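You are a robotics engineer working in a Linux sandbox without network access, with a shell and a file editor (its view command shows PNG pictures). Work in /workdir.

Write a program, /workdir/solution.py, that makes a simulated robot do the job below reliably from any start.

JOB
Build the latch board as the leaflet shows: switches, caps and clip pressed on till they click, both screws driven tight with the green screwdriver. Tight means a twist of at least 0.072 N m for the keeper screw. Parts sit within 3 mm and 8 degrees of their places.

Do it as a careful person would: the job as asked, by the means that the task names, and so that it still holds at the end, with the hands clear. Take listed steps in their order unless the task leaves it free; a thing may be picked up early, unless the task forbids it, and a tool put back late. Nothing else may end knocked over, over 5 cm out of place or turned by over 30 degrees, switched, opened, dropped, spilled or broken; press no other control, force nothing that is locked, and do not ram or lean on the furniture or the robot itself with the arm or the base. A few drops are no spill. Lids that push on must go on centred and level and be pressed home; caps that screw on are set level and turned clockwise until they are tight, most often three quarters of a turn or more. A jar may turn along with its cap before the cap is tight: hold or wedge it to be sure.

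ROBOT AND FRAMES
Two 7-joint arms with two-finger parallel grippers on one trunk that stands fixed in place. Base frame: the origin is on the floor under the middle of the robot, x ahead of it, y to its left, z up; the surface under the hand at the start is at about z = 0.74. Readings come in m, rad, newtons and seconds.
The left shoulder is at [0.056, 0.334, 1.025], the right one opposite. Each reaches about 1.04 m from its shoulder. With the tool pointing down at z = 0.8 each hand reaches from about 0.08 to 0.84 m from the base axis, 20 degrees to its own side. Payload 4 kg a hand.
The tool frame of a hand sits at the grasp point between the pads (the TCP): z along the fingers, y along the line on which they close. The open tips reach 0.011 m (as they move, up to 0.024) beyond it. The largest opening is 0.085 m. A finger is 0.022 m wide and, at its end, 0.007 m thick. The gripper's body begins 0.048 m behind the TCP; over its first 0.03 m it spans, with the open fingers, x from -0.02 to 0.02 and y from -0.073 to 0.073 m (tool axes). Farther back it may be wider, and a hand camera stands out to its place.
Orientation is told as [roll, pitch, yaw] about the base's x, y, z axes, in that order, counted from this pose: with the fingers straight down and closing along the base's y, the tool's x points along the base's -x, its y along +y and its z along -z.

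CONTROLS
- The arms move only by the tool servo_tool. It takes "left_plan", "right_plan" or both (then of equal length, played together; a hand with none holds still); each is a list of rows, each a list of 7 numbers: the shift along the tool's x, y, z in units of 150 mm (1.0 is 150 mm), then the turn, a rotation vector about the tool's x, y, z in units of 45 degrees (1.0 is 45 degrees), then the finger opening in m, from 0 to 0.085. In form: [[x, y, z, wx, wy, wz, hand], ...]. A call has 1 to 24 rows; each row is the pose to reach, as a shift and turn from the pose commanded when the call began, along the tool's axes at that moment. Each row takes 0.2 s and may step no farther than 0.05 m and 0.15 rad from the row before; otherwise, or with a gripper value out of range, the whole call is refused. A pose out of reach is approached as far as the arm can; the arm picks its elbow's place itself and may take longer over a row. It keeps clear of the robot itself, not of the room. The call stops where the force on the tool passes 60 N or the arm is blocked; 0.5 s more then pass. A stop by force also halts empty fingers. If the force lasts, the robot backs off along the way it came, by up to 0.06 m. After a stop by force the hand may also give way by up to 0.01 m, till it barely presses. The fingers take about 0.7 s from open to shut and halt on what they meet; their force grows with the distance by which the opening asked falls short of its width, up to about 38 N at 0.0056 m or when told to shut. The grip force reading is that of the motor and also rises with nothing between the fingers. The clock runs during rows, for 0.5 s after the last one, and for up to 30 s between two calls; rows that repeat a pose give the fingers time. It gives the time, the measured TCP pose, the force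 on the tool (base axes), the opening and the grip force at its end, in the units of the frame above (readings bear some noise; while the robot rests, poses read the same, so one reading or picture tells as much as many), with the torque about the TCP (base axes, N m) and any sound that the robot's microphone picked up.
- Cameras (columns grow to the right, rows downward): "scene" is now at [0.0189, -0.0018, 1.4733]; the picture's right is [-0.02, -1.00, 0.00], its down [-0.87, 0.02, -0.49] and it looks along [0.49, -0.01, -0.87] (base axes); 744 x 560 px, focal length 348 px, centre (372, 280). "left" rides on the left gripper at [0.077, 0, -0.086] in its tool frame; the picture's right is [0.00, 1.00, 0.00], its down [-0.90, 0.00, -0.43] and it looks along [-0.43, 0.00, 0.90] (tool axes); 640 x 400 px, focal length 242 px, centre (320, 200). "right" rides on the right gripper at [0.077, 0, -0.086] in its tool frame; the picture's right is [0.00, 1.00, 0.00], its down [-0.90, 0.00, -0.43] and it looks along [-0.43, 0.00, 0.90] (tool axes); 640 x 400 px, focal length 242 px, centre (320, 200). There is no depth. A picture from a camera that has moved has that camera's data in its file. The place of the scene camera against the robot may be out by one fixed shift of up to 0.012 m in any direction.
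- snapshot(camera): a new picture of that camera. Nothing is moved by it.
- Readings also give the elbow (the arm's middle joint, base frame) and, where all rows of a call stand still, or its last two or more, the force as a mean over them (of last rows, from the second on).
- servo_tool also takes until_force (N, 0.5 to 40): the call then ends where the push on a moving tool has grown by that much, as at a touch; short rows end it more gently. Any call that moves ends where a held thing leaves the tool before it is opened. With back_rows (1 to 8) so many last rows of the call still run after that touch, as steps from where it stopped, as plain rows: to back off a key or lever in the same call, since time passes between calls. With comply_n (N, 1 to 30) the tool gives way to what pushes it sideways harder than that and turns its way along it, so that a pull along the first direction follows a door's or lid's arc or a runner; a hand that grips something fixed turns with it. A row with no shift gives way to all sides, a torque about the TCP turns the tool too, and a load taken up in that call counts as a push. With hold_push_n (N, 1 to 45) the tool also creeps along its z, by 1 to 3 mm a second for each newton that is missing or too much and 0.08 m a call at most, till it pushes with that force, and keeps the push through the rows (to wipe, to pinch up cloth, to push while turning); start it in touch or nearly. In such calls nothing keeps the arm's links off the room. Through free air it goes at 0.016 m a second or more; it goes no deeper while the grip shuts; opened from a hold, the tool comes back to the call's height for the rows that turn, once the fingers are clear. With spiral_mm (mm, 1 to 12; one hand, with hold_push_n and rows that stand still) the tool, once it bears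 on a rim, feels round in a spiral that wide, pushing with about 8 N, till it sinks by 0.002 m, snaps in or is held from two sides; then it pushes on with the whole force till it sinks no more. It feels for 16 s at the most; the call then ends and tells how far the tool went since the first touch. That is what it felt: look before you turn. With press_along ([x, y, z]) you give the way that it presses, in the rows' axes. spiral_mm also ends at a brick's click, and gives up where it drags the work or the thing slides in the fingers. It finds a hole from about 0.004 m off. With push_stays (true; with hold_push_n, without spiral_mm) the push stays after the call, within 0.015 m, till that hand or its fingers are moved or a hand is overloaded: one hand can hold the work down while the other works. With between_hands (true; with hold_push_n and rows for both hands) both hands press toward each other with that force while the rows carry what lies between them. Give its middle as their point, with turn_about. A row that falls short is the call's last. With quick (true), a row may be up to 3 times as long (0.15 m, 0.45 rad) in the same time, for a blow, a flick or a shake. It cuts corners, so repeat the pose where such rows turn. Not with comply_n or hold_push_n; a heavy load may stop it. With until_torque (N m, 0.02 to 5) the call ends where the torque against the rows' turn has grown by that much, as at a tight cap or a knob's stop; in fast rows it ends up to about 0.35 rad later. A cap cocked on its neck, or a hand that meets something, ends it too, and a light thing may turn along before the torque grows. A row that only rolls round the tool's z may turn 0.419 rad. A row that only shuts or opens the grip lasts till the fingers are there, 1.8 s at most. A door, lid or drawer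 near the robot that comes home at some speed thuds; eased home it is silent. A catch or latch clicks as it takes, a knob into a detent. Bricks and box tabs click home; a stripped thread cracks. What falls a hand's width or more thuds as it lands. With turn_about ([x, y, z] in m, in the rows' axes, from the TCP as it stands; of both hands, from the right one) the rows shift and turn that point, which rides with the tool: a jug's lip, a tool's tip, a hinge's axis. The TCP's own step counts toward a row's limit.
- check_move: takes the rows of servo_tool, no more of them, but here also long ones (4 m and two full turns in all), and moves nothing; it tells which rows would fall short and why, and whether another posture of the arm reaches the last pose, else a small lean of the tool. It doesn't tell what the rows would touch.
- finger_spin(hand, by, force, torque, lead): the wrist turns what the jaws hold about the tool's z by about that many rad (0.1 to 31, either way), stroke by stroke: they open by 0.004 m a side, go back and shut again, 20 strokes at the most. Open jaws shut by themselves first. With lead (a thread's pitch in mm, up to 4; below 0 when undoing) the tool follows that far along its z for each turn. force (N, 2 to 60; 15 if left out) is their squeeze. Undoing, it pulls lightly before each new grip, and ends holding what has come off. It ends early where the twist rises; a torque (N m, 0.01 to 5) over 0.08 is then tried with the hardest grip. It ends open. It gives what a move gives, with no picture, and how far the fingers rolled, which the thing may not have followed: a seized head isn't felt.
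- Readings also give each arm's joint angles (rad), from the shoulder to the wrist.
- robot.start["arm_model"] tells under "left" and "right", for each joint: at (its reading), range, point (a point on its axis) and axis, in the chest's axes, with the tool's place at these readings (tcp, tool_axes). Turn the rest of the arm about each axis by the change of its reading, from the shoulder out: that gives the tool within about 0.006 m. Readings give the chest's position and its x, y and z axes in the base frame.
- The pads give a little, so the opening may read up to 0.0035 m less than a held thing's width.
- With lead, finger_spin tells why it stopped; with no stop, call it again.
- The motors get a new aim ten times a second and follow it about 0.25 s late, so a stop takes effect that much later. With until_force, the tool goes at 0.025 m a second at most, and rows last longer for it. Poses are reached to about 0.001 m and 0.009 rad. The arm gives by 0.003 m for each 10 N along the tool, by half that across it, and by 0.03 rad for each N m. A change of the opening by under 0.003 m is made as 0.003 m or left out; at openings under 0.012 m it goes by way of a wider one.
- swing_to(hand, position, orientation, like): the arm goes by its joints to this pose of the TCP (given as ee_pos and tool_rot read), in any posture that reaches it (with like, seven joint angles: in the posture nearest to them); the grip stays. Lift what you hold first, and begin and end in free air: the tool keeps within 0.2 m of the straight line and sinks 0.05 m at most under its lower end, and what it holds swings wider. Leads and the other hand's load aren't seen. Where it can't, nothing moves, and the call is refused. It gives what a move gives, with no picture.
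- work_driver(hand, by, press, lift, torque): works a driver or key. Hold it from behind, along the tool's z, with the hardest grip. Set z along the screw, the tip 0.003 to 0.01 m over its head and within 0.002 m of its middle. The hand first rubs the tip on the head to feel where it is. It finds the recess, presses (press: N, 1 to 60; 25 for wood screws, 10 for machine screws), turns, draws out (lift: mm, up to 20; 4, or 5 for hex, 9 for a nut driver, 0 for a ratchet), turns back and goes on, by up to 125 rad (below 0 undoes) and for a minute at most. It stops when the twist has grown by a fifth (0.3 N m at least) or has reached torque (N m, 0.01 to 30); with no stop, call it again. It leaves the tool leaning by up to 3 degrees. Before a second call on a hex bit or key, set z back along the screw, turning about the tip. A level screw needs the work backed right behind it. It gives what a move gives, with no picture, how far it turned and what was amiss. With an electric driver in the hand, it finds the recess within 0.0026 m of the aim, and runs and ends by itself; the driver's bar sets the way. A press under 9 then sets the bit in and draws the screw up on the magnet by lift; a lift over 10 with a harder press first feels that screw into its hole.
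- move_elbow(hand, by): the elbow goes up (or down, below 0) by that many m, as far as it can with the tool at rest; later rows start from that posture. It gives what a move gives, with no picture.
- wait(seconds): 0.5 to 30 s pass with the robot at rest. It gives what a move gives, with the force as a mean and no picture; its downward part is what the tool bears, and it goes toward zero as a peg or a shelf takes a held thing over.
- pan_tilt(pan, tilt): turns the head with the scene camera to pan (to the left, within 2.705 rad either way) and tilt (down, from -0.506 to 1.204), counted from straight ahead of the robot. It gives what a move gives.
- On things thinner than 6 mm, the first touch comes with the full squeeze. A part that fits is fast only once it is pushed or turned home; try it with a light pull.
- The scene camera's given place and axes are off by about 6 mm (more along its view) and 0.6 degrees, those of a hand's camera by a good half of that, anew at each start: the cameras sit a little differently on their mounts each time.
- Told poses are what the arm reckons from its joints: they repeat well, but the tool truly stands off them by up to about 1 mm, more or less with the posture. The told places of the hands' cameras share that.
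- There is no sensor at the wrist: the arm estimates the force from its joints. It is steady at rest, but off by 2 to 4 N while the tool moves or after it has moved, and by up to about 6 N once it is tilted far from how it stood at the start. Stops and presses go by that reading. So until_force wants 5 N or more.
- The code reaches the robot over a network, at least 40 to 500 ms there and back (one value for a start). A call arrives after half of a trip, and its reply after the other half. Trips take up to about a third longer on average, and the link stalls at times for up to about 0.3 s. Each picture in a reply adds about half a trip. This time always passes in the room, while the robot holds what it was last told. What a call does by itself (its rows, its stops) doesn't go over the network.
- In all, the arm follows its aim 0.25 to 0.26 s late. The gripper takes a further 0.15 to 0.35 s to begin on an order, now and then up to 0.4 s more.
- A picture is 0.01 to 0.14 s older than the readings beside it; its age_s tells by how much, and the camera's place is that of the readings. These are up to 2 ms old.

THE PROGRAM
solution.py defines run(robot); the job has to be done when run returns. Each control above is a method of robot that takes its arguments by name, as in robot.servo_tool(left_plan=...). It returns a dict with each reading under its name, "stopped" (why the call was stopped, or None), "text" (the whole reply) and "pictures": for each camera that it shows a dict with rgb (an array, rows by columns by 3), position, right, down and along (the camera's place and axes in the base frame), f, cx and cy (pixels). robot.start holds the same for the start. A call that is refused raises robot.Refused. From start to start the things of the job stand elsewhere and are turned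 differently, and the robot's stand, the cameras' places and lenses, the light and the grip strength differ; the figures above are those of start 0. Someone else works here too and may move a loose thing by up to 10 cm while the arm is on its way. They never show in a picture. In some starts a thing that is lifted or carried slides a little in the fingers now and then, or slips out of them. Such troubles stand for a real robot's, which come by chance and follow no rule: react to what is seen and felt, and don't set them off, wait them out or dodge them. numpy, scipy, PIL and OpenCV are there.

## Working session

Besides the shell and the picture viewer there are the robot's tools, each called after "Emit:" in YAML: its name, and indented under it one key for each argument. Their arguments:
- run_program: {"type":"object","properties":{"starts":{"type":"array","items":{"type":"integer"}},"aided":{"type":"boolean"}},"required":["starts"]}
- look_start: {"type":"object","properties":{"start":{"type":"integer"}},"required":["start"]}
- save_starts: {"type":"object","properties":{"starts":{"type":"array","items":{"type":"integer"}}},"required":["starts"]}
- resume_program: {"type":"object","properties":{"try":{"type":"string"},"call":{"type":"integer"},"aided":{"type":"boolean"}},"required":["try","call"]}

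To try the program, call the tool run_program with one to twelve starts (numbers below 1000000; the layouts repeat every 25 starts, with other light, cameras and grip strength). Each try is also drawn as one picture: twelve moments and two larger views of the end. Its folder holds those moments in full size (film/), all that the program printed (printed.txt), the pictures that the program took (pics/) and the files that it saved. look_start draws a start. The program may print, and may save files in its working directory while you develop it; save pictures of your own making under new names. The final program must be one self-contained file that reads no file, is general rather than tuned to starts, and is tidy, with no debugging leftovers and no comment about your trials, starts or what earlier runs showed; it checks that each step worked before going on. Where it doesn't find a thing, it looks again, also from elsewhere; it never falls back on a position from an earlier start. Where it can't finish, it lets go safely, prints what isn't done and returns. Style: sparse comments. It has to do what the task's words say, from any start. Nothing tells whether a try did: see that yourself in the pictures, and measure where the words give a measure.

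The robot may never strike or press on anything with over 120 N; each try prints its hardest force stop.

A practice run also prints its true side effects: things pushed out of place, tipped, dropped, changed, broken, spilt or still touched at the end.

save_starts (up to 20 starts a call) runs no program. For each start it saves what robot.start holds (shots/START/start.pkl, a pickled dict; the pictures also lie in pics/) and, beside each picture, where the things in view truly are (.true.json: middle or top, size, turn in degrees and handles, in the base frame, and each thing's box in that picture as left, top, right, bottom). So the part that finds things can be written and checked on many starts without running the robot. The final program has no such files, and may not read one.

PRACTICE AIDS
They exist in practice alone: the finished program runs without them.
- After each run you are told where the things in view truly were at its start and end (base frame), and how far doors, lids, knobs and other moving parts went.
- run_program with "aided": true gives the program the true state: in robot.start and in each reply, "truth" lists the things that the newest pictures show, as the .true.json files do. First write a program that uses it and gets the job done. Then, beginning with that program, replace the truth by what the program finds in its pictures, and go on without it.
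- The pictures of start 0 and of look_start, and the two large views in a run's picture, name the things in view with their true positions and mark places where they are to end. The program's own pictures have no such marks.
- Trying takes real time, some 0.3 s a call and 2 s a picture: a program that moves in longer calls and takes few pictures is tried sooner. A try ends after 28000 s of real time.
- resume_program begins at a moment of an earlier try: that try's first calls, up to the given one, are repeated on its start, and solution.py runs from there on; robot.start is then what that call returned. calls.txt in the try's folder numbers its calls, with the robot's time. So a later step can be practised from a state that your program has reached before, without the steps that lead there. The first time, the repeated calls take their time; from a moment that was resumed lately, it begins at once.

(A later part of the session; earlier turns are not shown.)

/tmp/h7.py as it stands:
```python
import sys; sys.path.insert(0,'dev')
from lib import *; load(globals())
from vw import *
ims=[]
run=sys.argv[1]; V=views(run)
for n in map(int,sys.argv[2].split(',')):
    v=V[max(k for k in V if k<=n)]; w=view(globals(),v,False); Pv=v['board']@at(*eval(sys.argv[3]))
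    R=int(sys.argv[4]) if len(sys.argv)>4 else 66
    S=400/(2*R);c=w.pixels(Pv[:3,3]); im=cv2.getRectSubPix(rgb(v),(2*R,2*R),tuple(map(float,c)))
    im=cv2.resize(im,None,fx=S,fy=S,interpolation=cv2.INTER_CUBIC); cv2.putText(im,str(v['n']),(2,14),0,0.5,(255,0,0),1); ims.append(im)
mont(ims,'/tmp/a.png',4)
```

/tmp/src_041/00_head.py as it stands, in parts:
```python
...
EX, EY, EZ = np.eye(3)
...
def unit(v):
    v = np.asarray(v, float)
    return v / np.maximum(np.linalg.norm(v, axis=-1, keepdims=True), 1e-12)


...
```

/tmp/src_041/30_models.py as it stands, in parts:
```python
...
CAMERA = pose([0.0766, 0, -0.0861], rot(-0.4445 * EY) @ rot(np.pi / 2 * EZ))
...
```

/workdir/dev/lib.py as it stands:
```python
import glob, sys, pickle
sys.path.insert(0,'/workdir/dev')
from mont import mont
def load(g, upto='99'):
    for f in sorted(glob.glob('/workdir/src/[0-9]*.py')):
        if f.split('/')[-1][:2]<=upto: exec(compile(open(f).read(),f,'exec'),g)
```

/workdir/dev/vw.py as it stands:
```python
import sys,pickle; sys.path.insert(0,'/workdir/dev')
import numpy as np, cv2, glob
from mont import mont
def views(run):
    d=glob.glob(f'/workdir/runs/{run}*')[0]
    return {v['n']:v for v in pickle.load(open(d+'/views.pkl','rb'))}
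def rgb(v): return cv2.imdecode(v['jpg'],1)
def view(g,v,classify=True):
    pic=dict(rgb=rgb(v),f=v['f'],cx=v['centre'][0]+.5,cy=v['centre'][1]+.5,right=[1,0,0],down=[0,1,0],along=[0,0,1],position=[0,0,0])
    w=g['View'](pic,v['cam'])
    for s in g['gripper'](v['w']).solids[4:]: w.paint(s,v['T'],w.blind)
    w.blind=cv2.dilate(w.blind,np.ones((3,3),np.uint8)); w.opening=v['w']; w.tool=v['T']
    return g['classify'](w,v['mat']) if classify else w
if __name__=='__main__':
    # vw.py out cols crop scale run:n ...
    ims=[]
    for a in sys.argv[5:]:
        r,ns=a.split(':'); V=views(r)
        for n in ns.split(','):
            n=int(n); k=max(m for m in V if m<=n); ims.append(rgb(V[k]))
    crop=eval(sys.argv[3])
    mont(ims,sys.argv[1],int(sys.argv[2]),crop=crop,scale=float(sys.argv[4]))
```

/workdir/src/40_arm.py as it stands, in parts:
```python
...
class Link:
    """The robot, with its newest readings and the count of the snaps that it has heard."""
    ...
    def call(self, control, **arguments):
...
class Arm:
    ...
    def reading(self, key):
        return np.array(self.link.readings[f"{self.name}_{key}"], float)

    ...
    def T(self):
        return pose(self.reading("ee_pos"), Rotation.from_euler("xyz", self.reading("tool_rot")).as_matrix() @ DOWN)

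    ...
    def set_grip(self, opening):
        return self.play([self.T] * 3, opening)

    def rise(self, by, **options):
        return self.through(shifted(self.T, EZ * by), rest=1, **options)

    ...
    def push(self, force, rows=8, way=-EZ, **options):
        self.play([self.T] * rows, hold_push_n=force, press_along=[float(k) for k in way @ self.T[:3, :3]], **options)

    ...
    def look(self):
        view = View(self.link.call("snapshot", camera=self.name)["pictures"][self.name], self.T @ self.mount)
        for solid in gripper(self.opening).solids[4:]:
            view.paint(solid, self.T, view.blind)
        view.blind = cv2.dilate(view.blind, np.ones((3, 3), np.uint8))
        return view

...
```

```bash
cd /workdir && grep -n "^\[18[0-9]\]\|^ *18[0-9] " runs/043_start108/log.txt | head -40; head -c 1500 runs/043_start108/log.txt
```

```text
134: 180    327    = measure_hold pic180 ok True d[0.3 0.  0.2] r[0.  0.1 0. ]
135: 180    327    = measure_board (pic180) found 0.69 d[-0.8  0.9 -1. ] r[ 0.  -0.   0.2]
136: 182    330    . r 5 {'until_force': 6} [643.5   5.6 786.1] F [-2.8 -0.4  6.9] Mz0.14 w13.6 
137: 183    332    . r 8 {'hold_push_n': 30} [642.8   5.5 784.1] F [-1.7 -0.5 31.3] Mz0.14 w13.6 heard: snap
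138: 184    333   = insert True
139: 187    336    = measure_board (pic187) found 0.419 d[-0.6 -0.3  0.7] r[-0.  -0.  -0.1]
140: 187    336   = verify pic187 [-1.5  0.5  2.9] r[-0.  -0.7 -0. ]
141: 187    336   inspect  [641.6   6.3 758.7] 0.153 (pic187)
   1      0  survey 
   2      3   . r 0 {'hand': 'right', 'by': 0.037091963698237744} [ 484.2 -245.7 1055.4] F [-1.   0.9  0.8] Mz0.02 w85.2 
  45     66  install  <black switch -58,30>
  45     66   take  black switch ..
  45     66    = find (<black switch r0 [430.5  43.2] yaw-2 s0.99>)
  45     66    = plan <T L w17/29 lean0 roll0 st0.0 ->-1 g[-0.5  0.  20.2]>
  49     85    = approach None
  49     85    = find (<black switch r0 [378.3  93.9] yaw-5 s1.01>)
  49     85    = plan <T R w17/29 lean10 roll0 st0.0 ->-1 g[ 0.   0.  22.1]>
  52     94    = approach <black switch r0 [377.4  94.6] yaw-5 s0.86>
  52     94    pick  <black switch r0 [377.4  94.6] yaw-5 s0.86> <T R w17/29 lean10 roll0 st0.0 ->-1 g[ 0.   0.  22.1]>
  54     98     . r 6 {'until_force': 6} [384.3  95.8 765. ] F [-0.2  0.3  1.1] Mz0.09 w29.6 stopped in row 6 (right hand): FORCE
  56    101   = take <T R w17/29 lean10 roll0 st0.0 ->-1 g[ 0.   0.  22.1]>
  56    101   insert  R <black switch -58,30> [672.6  28.7 750.1][ -0.  -0. -90.]
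  58    105    = measure_hold pic58 ok True d[-0.4 -0.   0.4] r[0.  0.5 0. ]
  58    105    = measure_board (pic58) found 0.752 d[-0.2  0.6 -0.3] r[ 0.  -0.   0.1]
  60    108    . r 6 {'until_force': 6} [672.9  19.2 777.2] F [ 0.  -0.1  4. ] Mz0.09 w17.2 
  60    108   = insert False
  62    110   press  <black switch -58,30>
  63    110     = measure_board (pic63) found 0.746 d[ 0.5  0.5 -0.2] r[-0. -0.  0.]
  63    110    = verify pic63 [ 0.3 -0.5 -0.2] r[-0.2  0.2 -0.7]
```

```bash
cd /workdir && cat > /tmp/j1.py <<'E'
import sys,pickle,numpy as np
np.set_printoptions(precision=1,suppress=True,linewidth=200)
J=pickle.load(open(f'/workdir/runs/{sys.argv[1]}/joints.pkl','rb'))
a=sys.argv[2]
for n,d in J:
    if int(sys.argv[3])<=n<=int(sys.argv[4]):
        print(n,np.array(d[a+'_ee_pos'])*1000,np.degrees(d[a+'_tool_rot']),np.degrees(d[a+'_joint angles']))
E
python /tmp/j1.py 043_start108 right 178 190; sed -n 122,175p runs/043_start108/log.txt | cut -c1-220
```

```text
178 [ 769.8 -116.8  814. ] [ -0.3  15.1 179.1] [ 20.   61.6   3.8  49.3   1.7  54.8 -20.3]
179 [645.4   5.1 796.6] [ -0.1  15.7 135.1] [ 44.4  62.3  20.2  53.3  -2.7  63.  -78.9]
181 [643.    5.8 791.5] [  0.3  15.3 135.2] [ 44.4  62.7  20.   53.2  -2.9  63.2 -78.8]
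182 [643.5   5.6 786.1] [ -0.2  15.  135.1] [ 44.1  62.8  19.8  54.   -3.2  61.8 -78.7]
183 [642.8   5.5 784.1] [ -1.8  15.5 134.8] [ 44.7  61.8  20.   57.   -3.   58.4 -79.2]
184 [642.8   5.5 784.1] [ -1.8  15.5 134.8] [ 44.7  61.8  20.   57.   -3.   58.4 -79.2]
185 [643.3   5.2 783.3] [ -1.6  15.5 134.8] [ 44.7  61.9  20.   56.9  -3.   58.5 -79.1]
186 [638.7   2.9 795. ] [ -0.8  15.3 135.1] [ 44.8  60.8  20.   56.9  -2.9  60.3 -78.7]
188 [ 430.1 -299.5  908.2] [   4.5   -1.7 -115.1] [ -6.   18.  -17.2 114.8  12.9  46.   45.8]
189 [ 327.6 -449.4  953.9] [ -0.4  -0.2 -60.3] [-86.   19.6 -77.4 118.6  22.9  59.3 116.8]
190 [ 327.6 -449.4  953.8] [ -0.4  -0.2 -60.3] [-86.   19.6 -77.4 118.6  22.9  59.3 116.8]
 167    302   = insert False
 170    304    = measure_board (pic170) found 0.684 d[ 0.2 -0.2  0.3] r[-0.  0. -0.]
 170    304   = verify pic170 [-0.  -0.  -1.1] r[-0.8  0.2  0.2]
 170    304  install  <cap -36,0>
 170    304   take  cap ..
 170    304    = find (<cap r0 [ 770.1 -115.4] yaw-1 s0.86> <cap r0 [544.4 211. ] yaw107 s0.88> <cap r0 [466.7 170.8] yaw86 s0.93> <cap r0 [ 672.7 -247.6] yaw116 s0.88>)
 170    304    = plan <T R w14/26 lean15 roll0 st0.0 ->-1 g[-6.5  0.  21.3]>
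 174    318    = approach <cap r0 [ 769.2 -116. ] yaw153 s0.84>
 174    318    pick  <cap r0 [ 769.2 -116. ] yaw153 s0.84> <T R w14/26 lean15 roll0 st0.0 ->-1 g[-6.5  0.  21.3]>
 176    321     . r 6 {'until_force': 6} [ 770.1 -115.6  765.3] F [-1.1  1.3  5.1] Mz0.13 w26.0 
 178    324   = take <T R w14/26 lean15 roll0 st0.0 ->-1 g[-6.5  0.  21.3]>
 178    324   insert  R <cap -36,0> [643.    5.6 759. ][  0.1  -0.  -45. ]
 180    327    = measure_hold pic180 ok True d[0.3 0.  0.2] r[0.  0.1 0. ]
 180    327    = measure_board (pic180) found 0.69 d[-0.8  0.9 -1. ] r[ 0.  -0.   0.2]
 182    330    . r 5 {'until_force': 6} [643.5   5.6 786.1] F [-2.8 -0.4  6.9] Mz0.14 w13.6 
 183    332    . r 8 {'hold_push_n': 30} [642.8   5.5 784.1] F [-1.7 -0.5 31.3] Mz0.14 w13.6 heard: snap
 184    333   = insert True
 187    336    = measure_board (pic187) found 0.419 d[-0.6 -0.3  0.7] r[-0.  -0.  -0.1]
 187    336   = verify pic187 [-1.5  0.5  2.9] r[-0.  -0.7 -0. ]
 187    336   inspect  [641.6   6.3 758.7] 0.153 (pic187)
 191    348   = inspect pic191
 191    348    = measure_board (pic191) found 0.47 d[-0.1 -0.2  1. ] r[-0.  -0.   0.4]
 191    348   = verify pic191 [1.1 0.3 0.1] r[-0.2  0.4 -0.1]
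 191    348  install  <cap 24,0>
 191    348   take  cap ..
 191    348    = find (<cap r0 [ 672.7 -247.6] yaw116 s0.88> <cap r0 [544.4 211. ] yaw107 s0.88> <cap r0 [466.7 170.8] yaw86 s0.93>)
 191    348    = plan <T R w14/26 lean0 roll0 st0.0 ->-1 g[ 0.   0.  20.3]>
 195    359    = approach <cap r0 [ 671.6 -246.6] yaw118 s0.80>
 195    359    pick  <cap r0 [ 671.6 -246.6] yaw118 s0.80> <T R w14/26 lean0 roll0 st0.0 ->-1 g[ 0.   0.  20.3]>
 197    363     . r 6 {'until_force': 6} [ 671.6 -246.6  763.5] F [-0.5 -0.6  3.6] Mz0.28 w26.4 stopped in row 6 (right hand): FORCE
 199    366   = take <T R w14/26 lean0 roll0 st0.0 ->-1 g[ 0.   0.  20.3]>
 199    366   insert  R <cap 24,0> [642.1 -53.9 759.7][  0.1  -0.  -89.5]
 201    371    = measure_hold pic201 ok True d[-0.   0.1  0. ] r[ 0.   0.4 -0. ]
 201    371    = measure_board (pic201) found 0.405 d[-2.   0.9  0.2] r[0.  0.  0.4]
 203    374    . r 6 {'until_force': 6} [641.1 -53.  787.6] F [ 0.  -2.1  7.5] Mz0.13 w14.0 
 204    377    . r 8 {'hold_push_n': 30} [640.8 -53.2 785.1] F [ 1.2 -2.4 31.4] Mz0.12 w14.0 heard: snap
 205    378   = insert True
 208    380    = measure_board (pic208) found 0.2 d[0. 0. 0.] r[0. 0. 0.]
 208    380   = verify pic208 [-2.5  1.2 -0.1] r[ 0.7  0.1 -0. ]
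 208    380   inspect  [640.1 -53.  759.8] 0.153 (pic208)
 212    390   = inspect pic212
 212    390    = measure_board (pic212) found 0.252 d[0. 0. 0.] r[0. 0. 0.]
 212    390   = verify pic212 [-1.5  0.1 -0. ] r[0.  0.2 0. ]
 212    390  install  <cap -45,-30>
 212    390   take  cap ..
 212    390    = find (<cap r0 [544.4 211. ] yaw107 s0.88> <cap r0 [466.7 170.8] yaw86 s0.93>)
 212    390    = plan <T L w14/26 lean0 roll0 st0.0 ->-1 g[ 0.   0.  20.3]>
 214    394    = approach <cap r0 [544.5 212.1] yaw97 s0.86>
 214    394    pick  <cap r0 [544.5 212.1] yaw97 s0.86> <T L w14/26 lean0 roll0 st0.0 ->-1 g[ 0.   0.  20.3]>
 216    398     . l 5 {'until_force': 6} [544.7 211.9 763.4] F [-1.6 -0.1  2.9] Mz0.15 w25.6 stopped in row 5 (left hand): FORCE
 218    400   = take <T L w14/26 lean0 roll0 st0.0 ->-1 g[ 0.   0.  20.3]>
 218    400   insert  L <cap -45,-30> [609.   15.5 759.8][  0.1  -0.  -89.1]
 221    407    = measure_hold pic221 ok True d[-0.4 -0.1 -0. ] r[ 0.   0.3 -0. ]
 221    407    = measure_board (pic221) found 0.213 d[ 0. -0.  0.] r[0. 0. 0.]
```

```bash
cd /workdir && for s in 100 102 108 109; do echo == $s; cat runs/043_start$s/printed.txt | cut -c1-160 | uniq -c | head -30; done
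```

```text
== 100
      1 trouble: the spring was not on its seat
      3 trouble: the fingers missed the spring
      1 trouble: no spring was found
      1 trouble: the fingers missed the spring
      1 trouble: no spring was found
      2 trouble: the fingers missed the spring
      1 not done: see that the spring is still in its pocket
== 102
      1 trouble: the red switch slipped out
      2 trouble: the clip was not on its seat
      2 trouble: the fingers met something beside the clip
      1 trouble: the clip was not on its seat
      1 trouble: the clip slid in the fingers
      1 trouble: the spring was not on its seat
      2 trouble: the fingers did not close on the spring as they should
      7 trouble: no spring was found
      1 not done: seat the spring, seat the keeper bar, seat the screw, seat the screw, find the screwdriver, drive a screw tight, drive a screw tight, put the screwdri
== 108
     16 trouble: the left hand did not arrive: out of reach
      1 not done: seat the cap, seat the cap, seat the clip, seat the spring, seat the keeper bar, seat the screw, seat the screw, find the screwdriver, drive a screw t
      2 trouble: the left hand did not arrive: out of reach
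      1 trouble: the left hand did not arrive: stopped in row 3 (left hand): the force on the tool passed its limit at 86 N (the readings are from after the stop); the 
== 109
      1 trouble: the fingers missed the screw
      1 trouble: the screw lies where no grasp reaches it
      1 trouble: the fingers missed the screw
      1 trouble: the screw lies where no grasp reaches it
      4 trouble: the fingers missed the screw
      1 trouble: the screw lies where no grasp reaches it
      7 trouble: the keeper bar would not line up with its posts
      1 not done: seat the screw, seat the screw, find the screwdriver, drive a screw tight, drive a screw tight, put the screwdriver back, see that the board lies flat
```

```bash
cd /workdir && python /tmp/j1.py 043_start108 right 200 209; sed -n 201,209p runs/043_start108/calls.txt; grep -n "hold_push_n': 30" runs/043_start101/log.txt; cat src/65_plan.py | sed -n 1,60p
```

```text
200 [641.8 -53.4 796.7] [  0.2   0.  -89.4] [ 11.4  64.2 -37.4  55.8  35.8  69.6  46.8]
202 [640.8 -53.3 793.1] [  0.2  -0.3 -89.2] [ 11.5  64.3 -37.2  56.1  36.   69.3  46.7]
203 [641.1 -53.  787.6] [  0.   -0.3 -89.3] [ 11.7  64.9 -37.   55.8  36.   69.1  46.7]
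204 [640.8 -53.2 785.1] [  1.3   0.2 -89.3] [ 11.2  64.1 -36.7  58.4  36.4  66.2  45.7]
205 [640.8 -53.2 785.1] [  1.3   0.2 -89.3] [ 11.2  64.1 -36.6  58.5  36.4  66.2  45.7]
206 [641.2 -52.9 784.8] [  1.2   0.3 -89.3] [ 11.3  64.1 -36.5  58.3  36.2  66.3  45.9]
207 [633.7 -55.3 798. ] [ -0.2  -0.2 -89.2] [ 11.3  63.2 -36.9  57.7  35.2  69.1  46.5]
209 [ 424.1 -328.8  908.8] [ -0.1  -0.2 -69.2] [-40.4  28.5 -56.5 112.2  29.4  54.9  80.3]
201 371.3 s snapshot
202 372.7 s servo_tool
203 374.5 s servo_tool
204 376.7 s servo_tool
205 377.7 s servo_tool
206 379.5 s servo_tool
207 380.5 s servo_tool
208 380.6 s snapshot
209 383.8 s servo_tool
20:  61     97    . r 8 {'hold_push_n': 30} [674.1 -75.4 786.4] F [ 0.6  0.  31.9] Mz0.01 w0.0 heard: snap
42:  80    124    . r 8 {'hold_push_n': 30} [ 672.9 -131.4  784.4] F [-3.  -0.8 31.8] Mz-0.01 w0.0 heard: snap
64:  99    151    . r 8 {'hold_push_n': 30} [ 671.9 -188.8  784. ] F [-1.2 -0.1 32.3] Mz-0.03 w0.0 heard: snap
126: 154    245    . r 8 {'hold_push_n': 30} [643.3 -91.9 785.1] F [-1.6 -0.6 30.7] Mz-0.03 w13.6 heard: snap
142: 169    268    . r 8 {'hold_push_n': 30} [ 641.9 -153.3  784.3] F [-1.1  0.8 31. ] Mz-0.09 w14.0 heard: snap
158: 185    294    . l 8 {'hold_push_n': 30} [612.2 -83.1 784.1] F [-0.1  1.  31.1] Mz-0.03 w13.6 heard: snap
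175: 202    329    . r 8 {'hold_push_n': 30} [ 611.7 -166.5  783.2] F [-3.3 -0.2 33. ] Mz-0.02 w13.6 heard: snap


# ---------------------------------------------------------------- choosing grasps

CLEAR = 0.8 * MM
RELEASE = 6 * MM
SEAT = -1
RELAY_COST = 3.0


@functools.lru_cache(None)
def faces(kind, grip):
    """Points (from the grip's own) where both pads can bear, and points where the part is too wide for them."""
    grid = (np.indices((41, 41)).reshape(2, -1).T - 20) * MM @ np.array([e for e in (EX, EY, EZ) if not e @ grip.axis])

    def inside(reach):
        return [kind.shape.depth(grip.point + grid + s * reach * grip.axis) > 0 for s in (1, -1)]
    return grid[np.all(inside(grip.width / 2 - 0.6 * MM), 0)], grid[np.any(inside(grip.width / 2 + MM), 0)]


def bite(kind, grip, R, floors):
    """The tool's pose on the part with the most pad on it and the tips clear of the floors, and that area."""
    x, z, side = R[:, 0], R[:, 2], np.arange(-8, 8.1, 0.5) * MM
    deep = np.min([(apply(F, grip.point)[2] - CLEAR - PAD * abs(F[2, :3] @ x) - side * (F[2, :3] @ x)) / -(F[2, :3] @ z)
                   for F in floors] + [np.full(len(side), 0.012)], 0)
    bearing, wide = (np.minimum(PAD - np.abs(points @ x + side[:, None]), deep[:, None] - points @ z)
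                     for points in faces(kind, grip))
    area = np.clip(bearing / (3 * MM), 0, 1).sum(1) * np.all(wide < -1.5 * MM, 1)
    k = np.argmax(area * (1 - 15 * np.abs(side)))
    return pose(grip.point - side[k] * x + (deep[k] - tip_depth(grip.width)) * z, R), area[k]


@functools.lru_cache(None)
def grasps(kind, source, target, drop=0):
    """The grasps that can take a part from one rest to another or to its seat: grips, tool poses and costs.

    drop: how many mm above its new rest the part is let go, where the fingers can't get lower.
    """
    standing = pose([0, 0, 4 * MM]) if kind is KEEPER_SCREW else kind.rests[0][0]
    floors = kind.rests[source][0], standing if target == SEAT else at(0, 0, drop) @ kind.rests[target][0]
    found = []
    for grip, sign, angle in itertools.product(kind.grips, (1, -1), np.arange(0, 360, 5) * DEG):
        y = sign * grip.axis
        z = rot(y * angle) @ (EX if grip.axis is EZ else -EZ)
        leans = np.array([np.arccos(np.clip(-F[2, :3] @ z, -1, 1)) / DEG for F in floors])
        limits = (grip.lean or -1, 80 if kind is KEEPER_SCREW else grip.lean or -1) if target == SEAT else (60, 60)
        R = np.c_[np.cross(y, z), y, z]
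        if kind is SCREWDRIVER and target == SEAT and R[0, 0] < 0:
            continue
        if np.all(leans < np.add(limits, 0.1)) and all(abs(F[2, :3] @ y) < 0.01 for F in floors):
            G, area = bite(kind, grip, R, floors)
            share = area / np.count_nonzero(np.abs(faces(kind, grip)[0] @ R[:, 0]) < PAD)
            camera = min(apply(F @ G, gripper(0).solids[3].corners)[:, 2].min() for F in floors)
            if share > (0.25 if drop else 0.12) and (target == SEAT or camera > 3 * MM):
                cost = 0.4 * (leans[0] / 30) ** 2 + 0.6 * (1 - share) + 8 * dist(grip.point, kind.middle) + drop / 4
                found.append((grip, G, cost))
    if not found and target not in (source, SEAT) and drop < 14:
        return grasps(kind, source, target, drop + 2)
    return [f[0] for f in found], np.reshape([f[1] for f in found], (-1, 4, 4)), np.array([f[2] for f in found])
```

```bash
cd /workdir && python /tmp/j1.py 043_start101 right 152 158; python /tmp/j1.py 043_start101 right 167 173;  python /tmp/j1.py 043_start101 left 183 189; sed -n 152,159p runs/043_start101/calls.txt; grep -n "heard\|stopped" runs/043_start108/log.txt | sed -n 1,40p | cut -c1-250
```

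```text
152 [643.6 -90.8 794. ] [  0.1   9.3 -90.1] [  4.3  59.2 -30.3  65.8  20.4  56.9  58.8]
153 [643.9 -91.9 786.7] [ -0.3   9.4 -90.1] [  4.2  60.  -30.3  65.5  20.3  56.8  59.1]
154 [643.3 -91.9 785.1] [  1.    9.9 -90. ] [  3.9  59.3 -30.1  67.7  20.7  54.   58.7]
155 [643.3 -91.9 785. ] [  1.    9.9 -90. ] [  3.9  59.4 -30.1  67.7  20.7  54.   58.7]
156 [642.7 -92.4 784.7] [  1.    9.9 -90. ] [  3.9  59.2 -30.   68.   20.6  53.9  58.6]
157 [637.3 -94.4 799. ] [ -0.1   9.6 -90.2] [  3.7  58.1 -30.5  67.5  19.9  56.5  58.8]
167 [ 642.3 -153.6  793. ] [  0.1  15.  -89.9] [ -6.5  57.9 -32.8  72.3  16.1  52.2  68.7]
168 [ 642.7 -153.3  786.8] [  0.1  15.  -89.9] [ -6.4  58.5 -32.7  72.3  16.3  51.7  68.8]
169 [ 641.9 -153.3  784.3] [  1.4  15.3 -89.6] [ -6.8  58.1 -32.6  74.3  16.6  49.   68.8]
170 [ 641.9 -153.3  784.3] [  1.5  15.3 -89.6] [ -6.8  58.  -32.6  74.5  16.6  48.8  68.7]
171 [ 643.  -153.7  783.9] [  1.5  15.3 -89.5] [ -6.8  58.  -32.6  74.3  16.7  48.9  68.8]
172 [ 636.1 -155.9  798.6] [  0.4  15.  -89.8] [ -7.1  56.6 -33.   74.3  16.   51.4  68.6]
183 [612.4 -83.6 792.5] [ 0.   4.9 89.8] [32.  64.7 -8.8 45.4  4.3 67.4 53.1]
184 [613.  -83.6 786. ] [ 0.1  5.2 90.1] [31.8 65.1 -8.9 45.7  4.1 66.5 53. ]
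185 [612.2 -83.1 784.1] [-1.4  6.3 90. ] [31.5 63.6 -9.  49.8  4.3 62.2 52.9]
186 [612.2 -83.1 784.1] [-1.4  6.3 90.1] [31.5 63.7 -9.  49.7  4.3 62.2 52.8]
187 [613.4 -83.1 784. ] [-1.3  6.2 90.1] [31.5 63.7 -9.1 49.4  4.3 62.5 52.8]
188 [607.2 -78.9 790.9] [-0.1  5.4 90.3] [31.4 63.3 -9.1 48.9  4.2 64.9 52.7]
152 241.0 s servo_tool
153 242.6 s servo_tool
154 244.8 s servo_tool
155 245.8 s servo_tool
156 248.0 s servo_tool
157 249.1 s servo_tool
158 249.1 s snapshot
159 252.8 s servo_tool
12:  54     98     . r 6 {'until_force': 6} [384.3  95.8 765. ] F [-0.2  0.3  1.1] Mz0.09 w29.6 stopped in row 6 (right hand): FORCE
22:  66    114     . r 8 {'until_force': 6} [673.2  35.9 786.6] F [-0.1  0.5  1.9] Mz0.14 w0.0 stopped in row 5 (right hand): FORCE
24:  67    117    . r 8 {'hold_push_n': 30} [672.6  35.6 785.5] F [-0.8  0.1 29.9] Mz0.17 w0.0 heard: snap
44:  88    153     . l 8 {'until_force': 6} [673.3 -37.  786.9] F [1.3 0.6 0.9] Mz0.10 w0.0 stopped in row 8 (left hand): FORCE
46:  89    155    . l 8 {'hold_push_n': 30} [672.2 -36.4 785.5] F [-0.2  0.1 29.8] Mz0.01 w0.0 heard: snap
61: 103    183    . r 6 {'until_force': 6} [672.9 -98.9 778.1] F [-1.5 -1.   1.9] Mz0.14 w16.8 stopped in row 6 (right hand): FORCE
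66: 109    190     . r 8 {'until_force': 6} [673.3 -89.  787.9] F [-0.8  0.4  2.7] Mz0.13 w0.0 stopped in row 6 (right hand): FORCE
68: 110    192    . r 8 {'hold_push_n': 30} [672.7 -89.6 786.3] F [-1.2 -1.  31.8] Mz0.19 w0.0 heard: snap
96: 136    236     . l 6 {'until_force': 6} [479.7  15.4 764.3] F [-0.3  0.2  1.9] Mz0.04 w40.8 stopped in row 6 (left hand): FORCE
116: 160    286     . l 6 {'until_force': 6} [423.1 -70.6 763.4] F [-0.3  0.   2.4] Mz0.11 w28.0 stopped in row 6 (left hand): FORCE
137: 183    332    . r 8 {'hold_push_n': 30} [642.8   5.5 784.1] F [-1.7 -0.5 31.3] Mz0.14 w13.6 heard: snap
151: 197    363     . r 6 {'until_force': 6} [ 671.6 -246.6  763.5] F [-0.5 -0.6  3.6] Mz0.28 w26.4 stopped in row 6 (right hand): FORCE
157: 204    377    . r 8 {'hold_push_n': 30} [640.8 -53.2 785.1] F [ 1.2 -2.4 31.4] Mz0.12 w14.0 heard: snap
171: 216    398     . l 5 {'until_force': 6} [544.7 211.9 763.4] F [-1.6 -0.1  2.9] Mz0.15 w25.6 stopped in row 5 (left hand): FORCE
176: 223    410    . l 6 {'until_force': 6} [609.6  16.3 794.5] F [-0.7 -0.1  2.3] Mz0.09 w13.6 stopped in row 4 (left hand): FORCE
186: 237    443     . l 8 {'until_force': 6} [611.    9.2 797.3] F [-0.8 -1.3  2.8] Mz0.00 w0.0 stopped in row 6 (left hand): FORCE
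193: 245    456     . l 8 {'until_force': 6} [611.    9.  797.1] F [ 1.4 -1.6  1.5] Mz-0.08 w0.0 stopped in row 6 (left hand): FORCE
198: 251    464     . l 8 {'until_force': 6} [610.7   8.8 797.2] F [-0.1 -1.3  2.3] Mz0.05 w0.0 stopped in row 6 (left hand): FORCE
277: 318    655     . l 3  [470.   -0.5 780.9] F [-2.   0.2 12. ] Mz0.13 w14.0 heard: pop
414: 423    992      . l 3  [469.4   0.2 782.9] F [ 0.8 -1.1  0.3] Mz0.13 w13.2 stopped in row 3 (left hand): the force on the tool passed its limit at 86 N (the readings are from after the stop)
415: 423    992     !! lay_down Trouble the left hand did not arrive: stopped in row 3 (left hand): the force on the tool passed its limit at 86 N (the readings are from after the stop); the commanded pose is now the measured one
416: 423    992    !! set_aside Trouble the left hand did not arrive: stopped in row 3 (left hand): the force on the tool passed its limit at 86 N (the readings are from after the stop); the commanded pose is now the measured one
417: 423    992   !! recover Trouble the left hand did not arrive: stopped in row 3 (left hand): the force on the tool passed its limit at 86 N (the readings are from after the stop); the commanded pose is now the measured one
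```

```bash
cd /workdir && cat > dev/r8.py <<'E'


def run(robot):
    link = Link(robot)
    class A(Arm):
        def __init__(self, link, name):
            self.link, self.name, self.side = link, name, 1 if name == "left" else -1
            self.shoulder = np.array([0.056, 0.334 * self.side, 1.025]); self.bound = 9
            self.mount, self.mat, self.grip = CAMERA, None, 0.0
            self.load, self.width = None, 0.0
    arm = A(link, 'right')
    np.set_printoptions(precision=1, suppress=True)
    def show(tag):
        r = link.readings
        print(tag, round(r['time'],1), arm.T[:3, 3] * 1000, np.degrees(r['right_tool_rot']), arm.reading('wrist_force'), round(arm.opening*1000,1))
    show('start')
    way = unit(0.33 * unit((arm.shoulder - arm.T[:3, 3]) * [1, 1, 0]) - EZ)
    arm.push(30, way=way); show('push'); print('\n'.join(l for l in link.readings['text'].split('\n') if not l.startswith('left'))[:900]); print(list(link.readings))
    link.call('wait', seconds=1); show('wait')
    arm.push(1, 6, way=way); show('ease')
    link.call('wait', seconds=1); show('wait')
    arm.set_grip(arm.opening + 0.006); show('open')
    arm.rise(0.035); show('rise')
    arm.look()
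E
python dev/build.py r8.py && cat dev/build.py
```

```text
import glob, sys
files=sorted(glob.glob('/workdir/src/[0-9]*.py'))
args=sys.argv[1:]
if args and args[0].isdigit():
    files=[f for f in files if f.split('/')[-1][:2]<=args[0]]; args=args[1:]
open('/workdir/solution.py','w').write(''.join(open(f).read() for f in files+['/workdir/dev/'+a for a in args]))
import py_compile; py_compile.compile('/workdir/solution.py',cfile='/tmp/x.pyc',doraise=True)
```

Emit:
resume_program:
  try: "043_start108"
  call: 182

```text
start 108: the program ran to its end; ended at 339 s after 7 calls; force stops 0; side effects: none; picture: runs/044_start108/film.png
truly, at the start (base frame, m): cam lever middle [0.683, 0.257, 0.744], turned -175.0 degrees; cam lever middle [0.82, 0.241, 0.744], turned 89.0 degrees; latch slide middle [0.42, -0.079, 0.744], turned -15.0 degrees; return spring middle [0.745, -0.167, 0.745], turned 142.0 degrees; keeper bar middle [0.754, 0.063, 0.744], turned 106.0 degrees; black microswitch middle [0.431, 0.042, 0.745], turned -1.0 degrees; red microswitch middle [0.631, 0.166, 0.745], turned -81.0 degrees; grey microswitch middle [0.699, 0.208, 0.745], turned -125.0 degrees; push cap middle [0.545, 0.212, 0.745], turned 29.0 degrees; push cap middle [0.77, -0.118, 0.745], turned 114.0 degrees; push cap middle [0.467, 0.172, 0.745], turned 35.0 degrees; push cap middle [0.672, -0.248, 0.745], turned -25.0 degrees; wire clip middle [0.728, -0.231, 0.747], turned 134.0 degrees; keeper screw middle [0.556, -0.142, 0.743], turned 19.0 degrees; keeper screw middle [0.754, -0.32, 0.743], turned -75.0 degrees; green screwdriver middle [0.497, -0.269, 0.755], turned 102.0 degrees
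truly, at the end (base frame, m): cam lever middle [0.648, 0.018, 0.754], turned -91.0 degrees; cam lever middle [0.648, -0.041, 0.754], turned -90.0 degrees; latch slide middle [0.604, -0.03, 0.754], turned -90.0 degrees; return spring middle [0.745, -0.167, 0.745], turned 142.0 degrees; keeper bar middle [0.754, 0.063, 0.744], turned 106.0 degrees; black microswitch middle [0.672, 0.024, 0.755], turned -90.0 degrees; red microswitch middle [0.672, -0.034, 0.755], turned -90.0 degrees; grey microswitch middle [0.672, -0.092, 0.755], turned -91.0 degrees; push cap middle [0.545, 0.212, 0.745], turned 29.0 degrees; push cap middle [0.643, 0.006, 0.765], turned 68.0 degrees; push cap middle [0.467, 0.172, 0.745], turned 35.0 degrees; push cap middle [0.672, -0.248, 0.745], turned -25.0 degrees; wire clip middle [0.728, -0.231, 0.747], turned 134.0 degrees; keeper screw middle [0.556, -0.142, 0.743], turned 19.0 degrees; keeper screw middle [0.754, -0.32, 0.743], turned -75.0 degrees; latch board middle [0.645, -0.03, 0.756], turned -90.0 degrees
start 329.5 [643.3   5.7 786.2] [ -0.2  15.  135.1] [-2.8 -0.4  6.9] 13.6
push 331.7 [643.    5.3 784.1] [ -1.8  15.5 134.8] [-2.2 -0.7 31.5] 13.6
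time: 331.7
right_ee_pos: [0.643, 0.0053, 0.7841]
right_tool_rot: [-0.031, 0.271, 2.353]
right_wrist_force: [-2.2, -0.7, 31.5]
right_mean force: [-3.08, -0.78, 24.9]
right_moment: [0.08, 0.05, 0.14]
right_opening: 0.0136
right_grip_force: 36.0
right_joint angles: [0.78, 1.079, 0.349, 0.995, -0.052, 1.019, -1.382]
right_elbow: [0.328, -0.0721, 1.2211]
right joints allow a turn about the tool's z of: [2.094, -4.887]
chest position: [-0.0005, -0.0001, 1.0247]
chest axes: [[1.0, 0.0, 0.0007], [0.0, 1.0, 0.0], [-0.0007, 0.0, 1.0]]
head pan, tilt: [0.028, 0.949]
heard: snap
['stopped', 'text', 'time', 'left_ee_pos', 'left_tool_rot', 'left_wrist_force', 'left_moment', 'left_opening', 'left_grip_force', 'left_joint angles', 'left_elbow', 'right_ee_pos', 'right_tool_rot', 'right_wrist_force', 'right_moment', 'right_opening', 'right_grip_force', 'right_joint angles', 'right_elbow', "right joints allow a turn about the tool's z of", 'chest position', 'chest axes', 'head pan, tilt', 'pictures', 'arm_model', 'left_mean force', 'right_mean force', 'heard']
wait 333.3 [643.    5.3 784.1] [ -1.8  15.5 134.8] [-2.2 -0.7 31.5] 13.6
ease 335.1 [643.6   5.7 784.3] [ -0.3  15.2 135.1] [-1.9 -0.1  3.2] 13.6
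wait 336.7 [643.6   5.7 784.3] [ -0.3  15.2 135.1] [-1.7  0.   3.2] 13.6
open 338.3 [643.5   5.7 783.4] [ -0.3  15.2 135.1] [ 0.  -0.4  0.9] 19.6
rise 339.3 [644.2   5.8 819. ] [ -0.3  15.2 135.1] [-2.2  1.4 -0.3] 19.6
```

```bash
cd /workdir && python /tmp/h7.py 043_start102 283,290,294,300 "(0,0,0)" 190 && cp /tmp/a.png /tmp/a1.png; python /tmp/h7.py 043_start109 198,206,213,220 "(0,0,0)" 190 && python - <<'E'
import cv2,numpy as np
cv2.imwrite('/tmp/a.png',np.vstack([cv2.imread('/tmp/a1.png'),cv2.imread('/tmp/a.png')]))
E
awk '$1>=275 && $1<=300' runs/043_start102/log.txt | grep "install\|measure_board\|heard" | cut -c1-150; echo;  awk '$1>=180 && $1<=225' runs/043_start109/log.txt | grep "install\|measure_board\|heard" | cut -c1-150
```

```text
 276    581    = measure_board (pic276) found 0.324 d[-0.4 -0.3 -0.2] r[-0.   0.   0.2]
 278    586    = measure_board (pic278) found 0.663 d[ 1.2 -0.1  0. ] r[ 0.   0.  -0.3]
 278    586  install  <cap 35,-30>
 287    607    = measure_board (pic287) found 0.593 d[0.  0.3 0.3] r[ 0. -0. -0.]
 290    613    . l 8 {'hold_push_n': 30} [612.2  36.5 783.3] F [-1.6 -0.1 31.5] Mz-0.14 w13.5 heard: snap
 294    617    = measure_board (pic294) found 0.219 d[0. 0. 0.] r[0. 0. 0.]
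 296    622    = measure_board (pic296) found 0.229 d[0. 0. 0.] r[0. 0. 0.]
 298    627    = measure_board (pic298) found 0.294 d[0. 0. 0.] r[0. 0. 0.]
 298    627  install  <clip 72,0>

 181    322    . l 8 {'hold_push_n': 30} [641.3 -54.8 784.6] F [-1.   0.6 29.7] Mz0.09 w13.7 heard: snap
 185    326    = measure_board (pic185) found 0.356 d[ 0.6 -0.3  0.3] r[-0.   0.  -0.7]
 185    326  install  <cap -45,-30>
 194    344    = measure_board (pic194) found 0.706 d[-2.  -0.7  0.2] r[-0.  -0.   0.6]
 197    349    . r 8 {'hold_push_n': 30} [612.3  15.8 783.4] F [ 2.6 -1.  29.7] Mz0.03 w13.7 heard: snap
 201    353    = measure_board (pic201) found 0.374 d[-2.2 -0.3  0.2] r[-0.  -0.   0.6]
 204    363    = measure_board (pic204) found 0.429 d[-0.9  1.2  1.7] r[-0.  -0.   0.4]
 204    363  install  <cap 35,-30>
 213    380    = measure_board (pic213) found 0.475 d[-0.2 -1.4  0.5] r[ 0.  -0.   0.2]
 216    385    . r 8 {'hold_push_n': 30} [610.1 -64.6 785.2] F [ 2.4 -2.6 30.4] Mz-0.05 w13.7 heard: snap
 220    389    = measure_board (pic220) found 0.32 d[-2.3  1.  -0.5] r[ 0.  0. -0.]
 223    397    = measure_board (pic223) found 0.357 d[ 1.1 -0.2 -0.3] r[0.  0.  2.2]
 223    397  install  <clip 72,0>
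```

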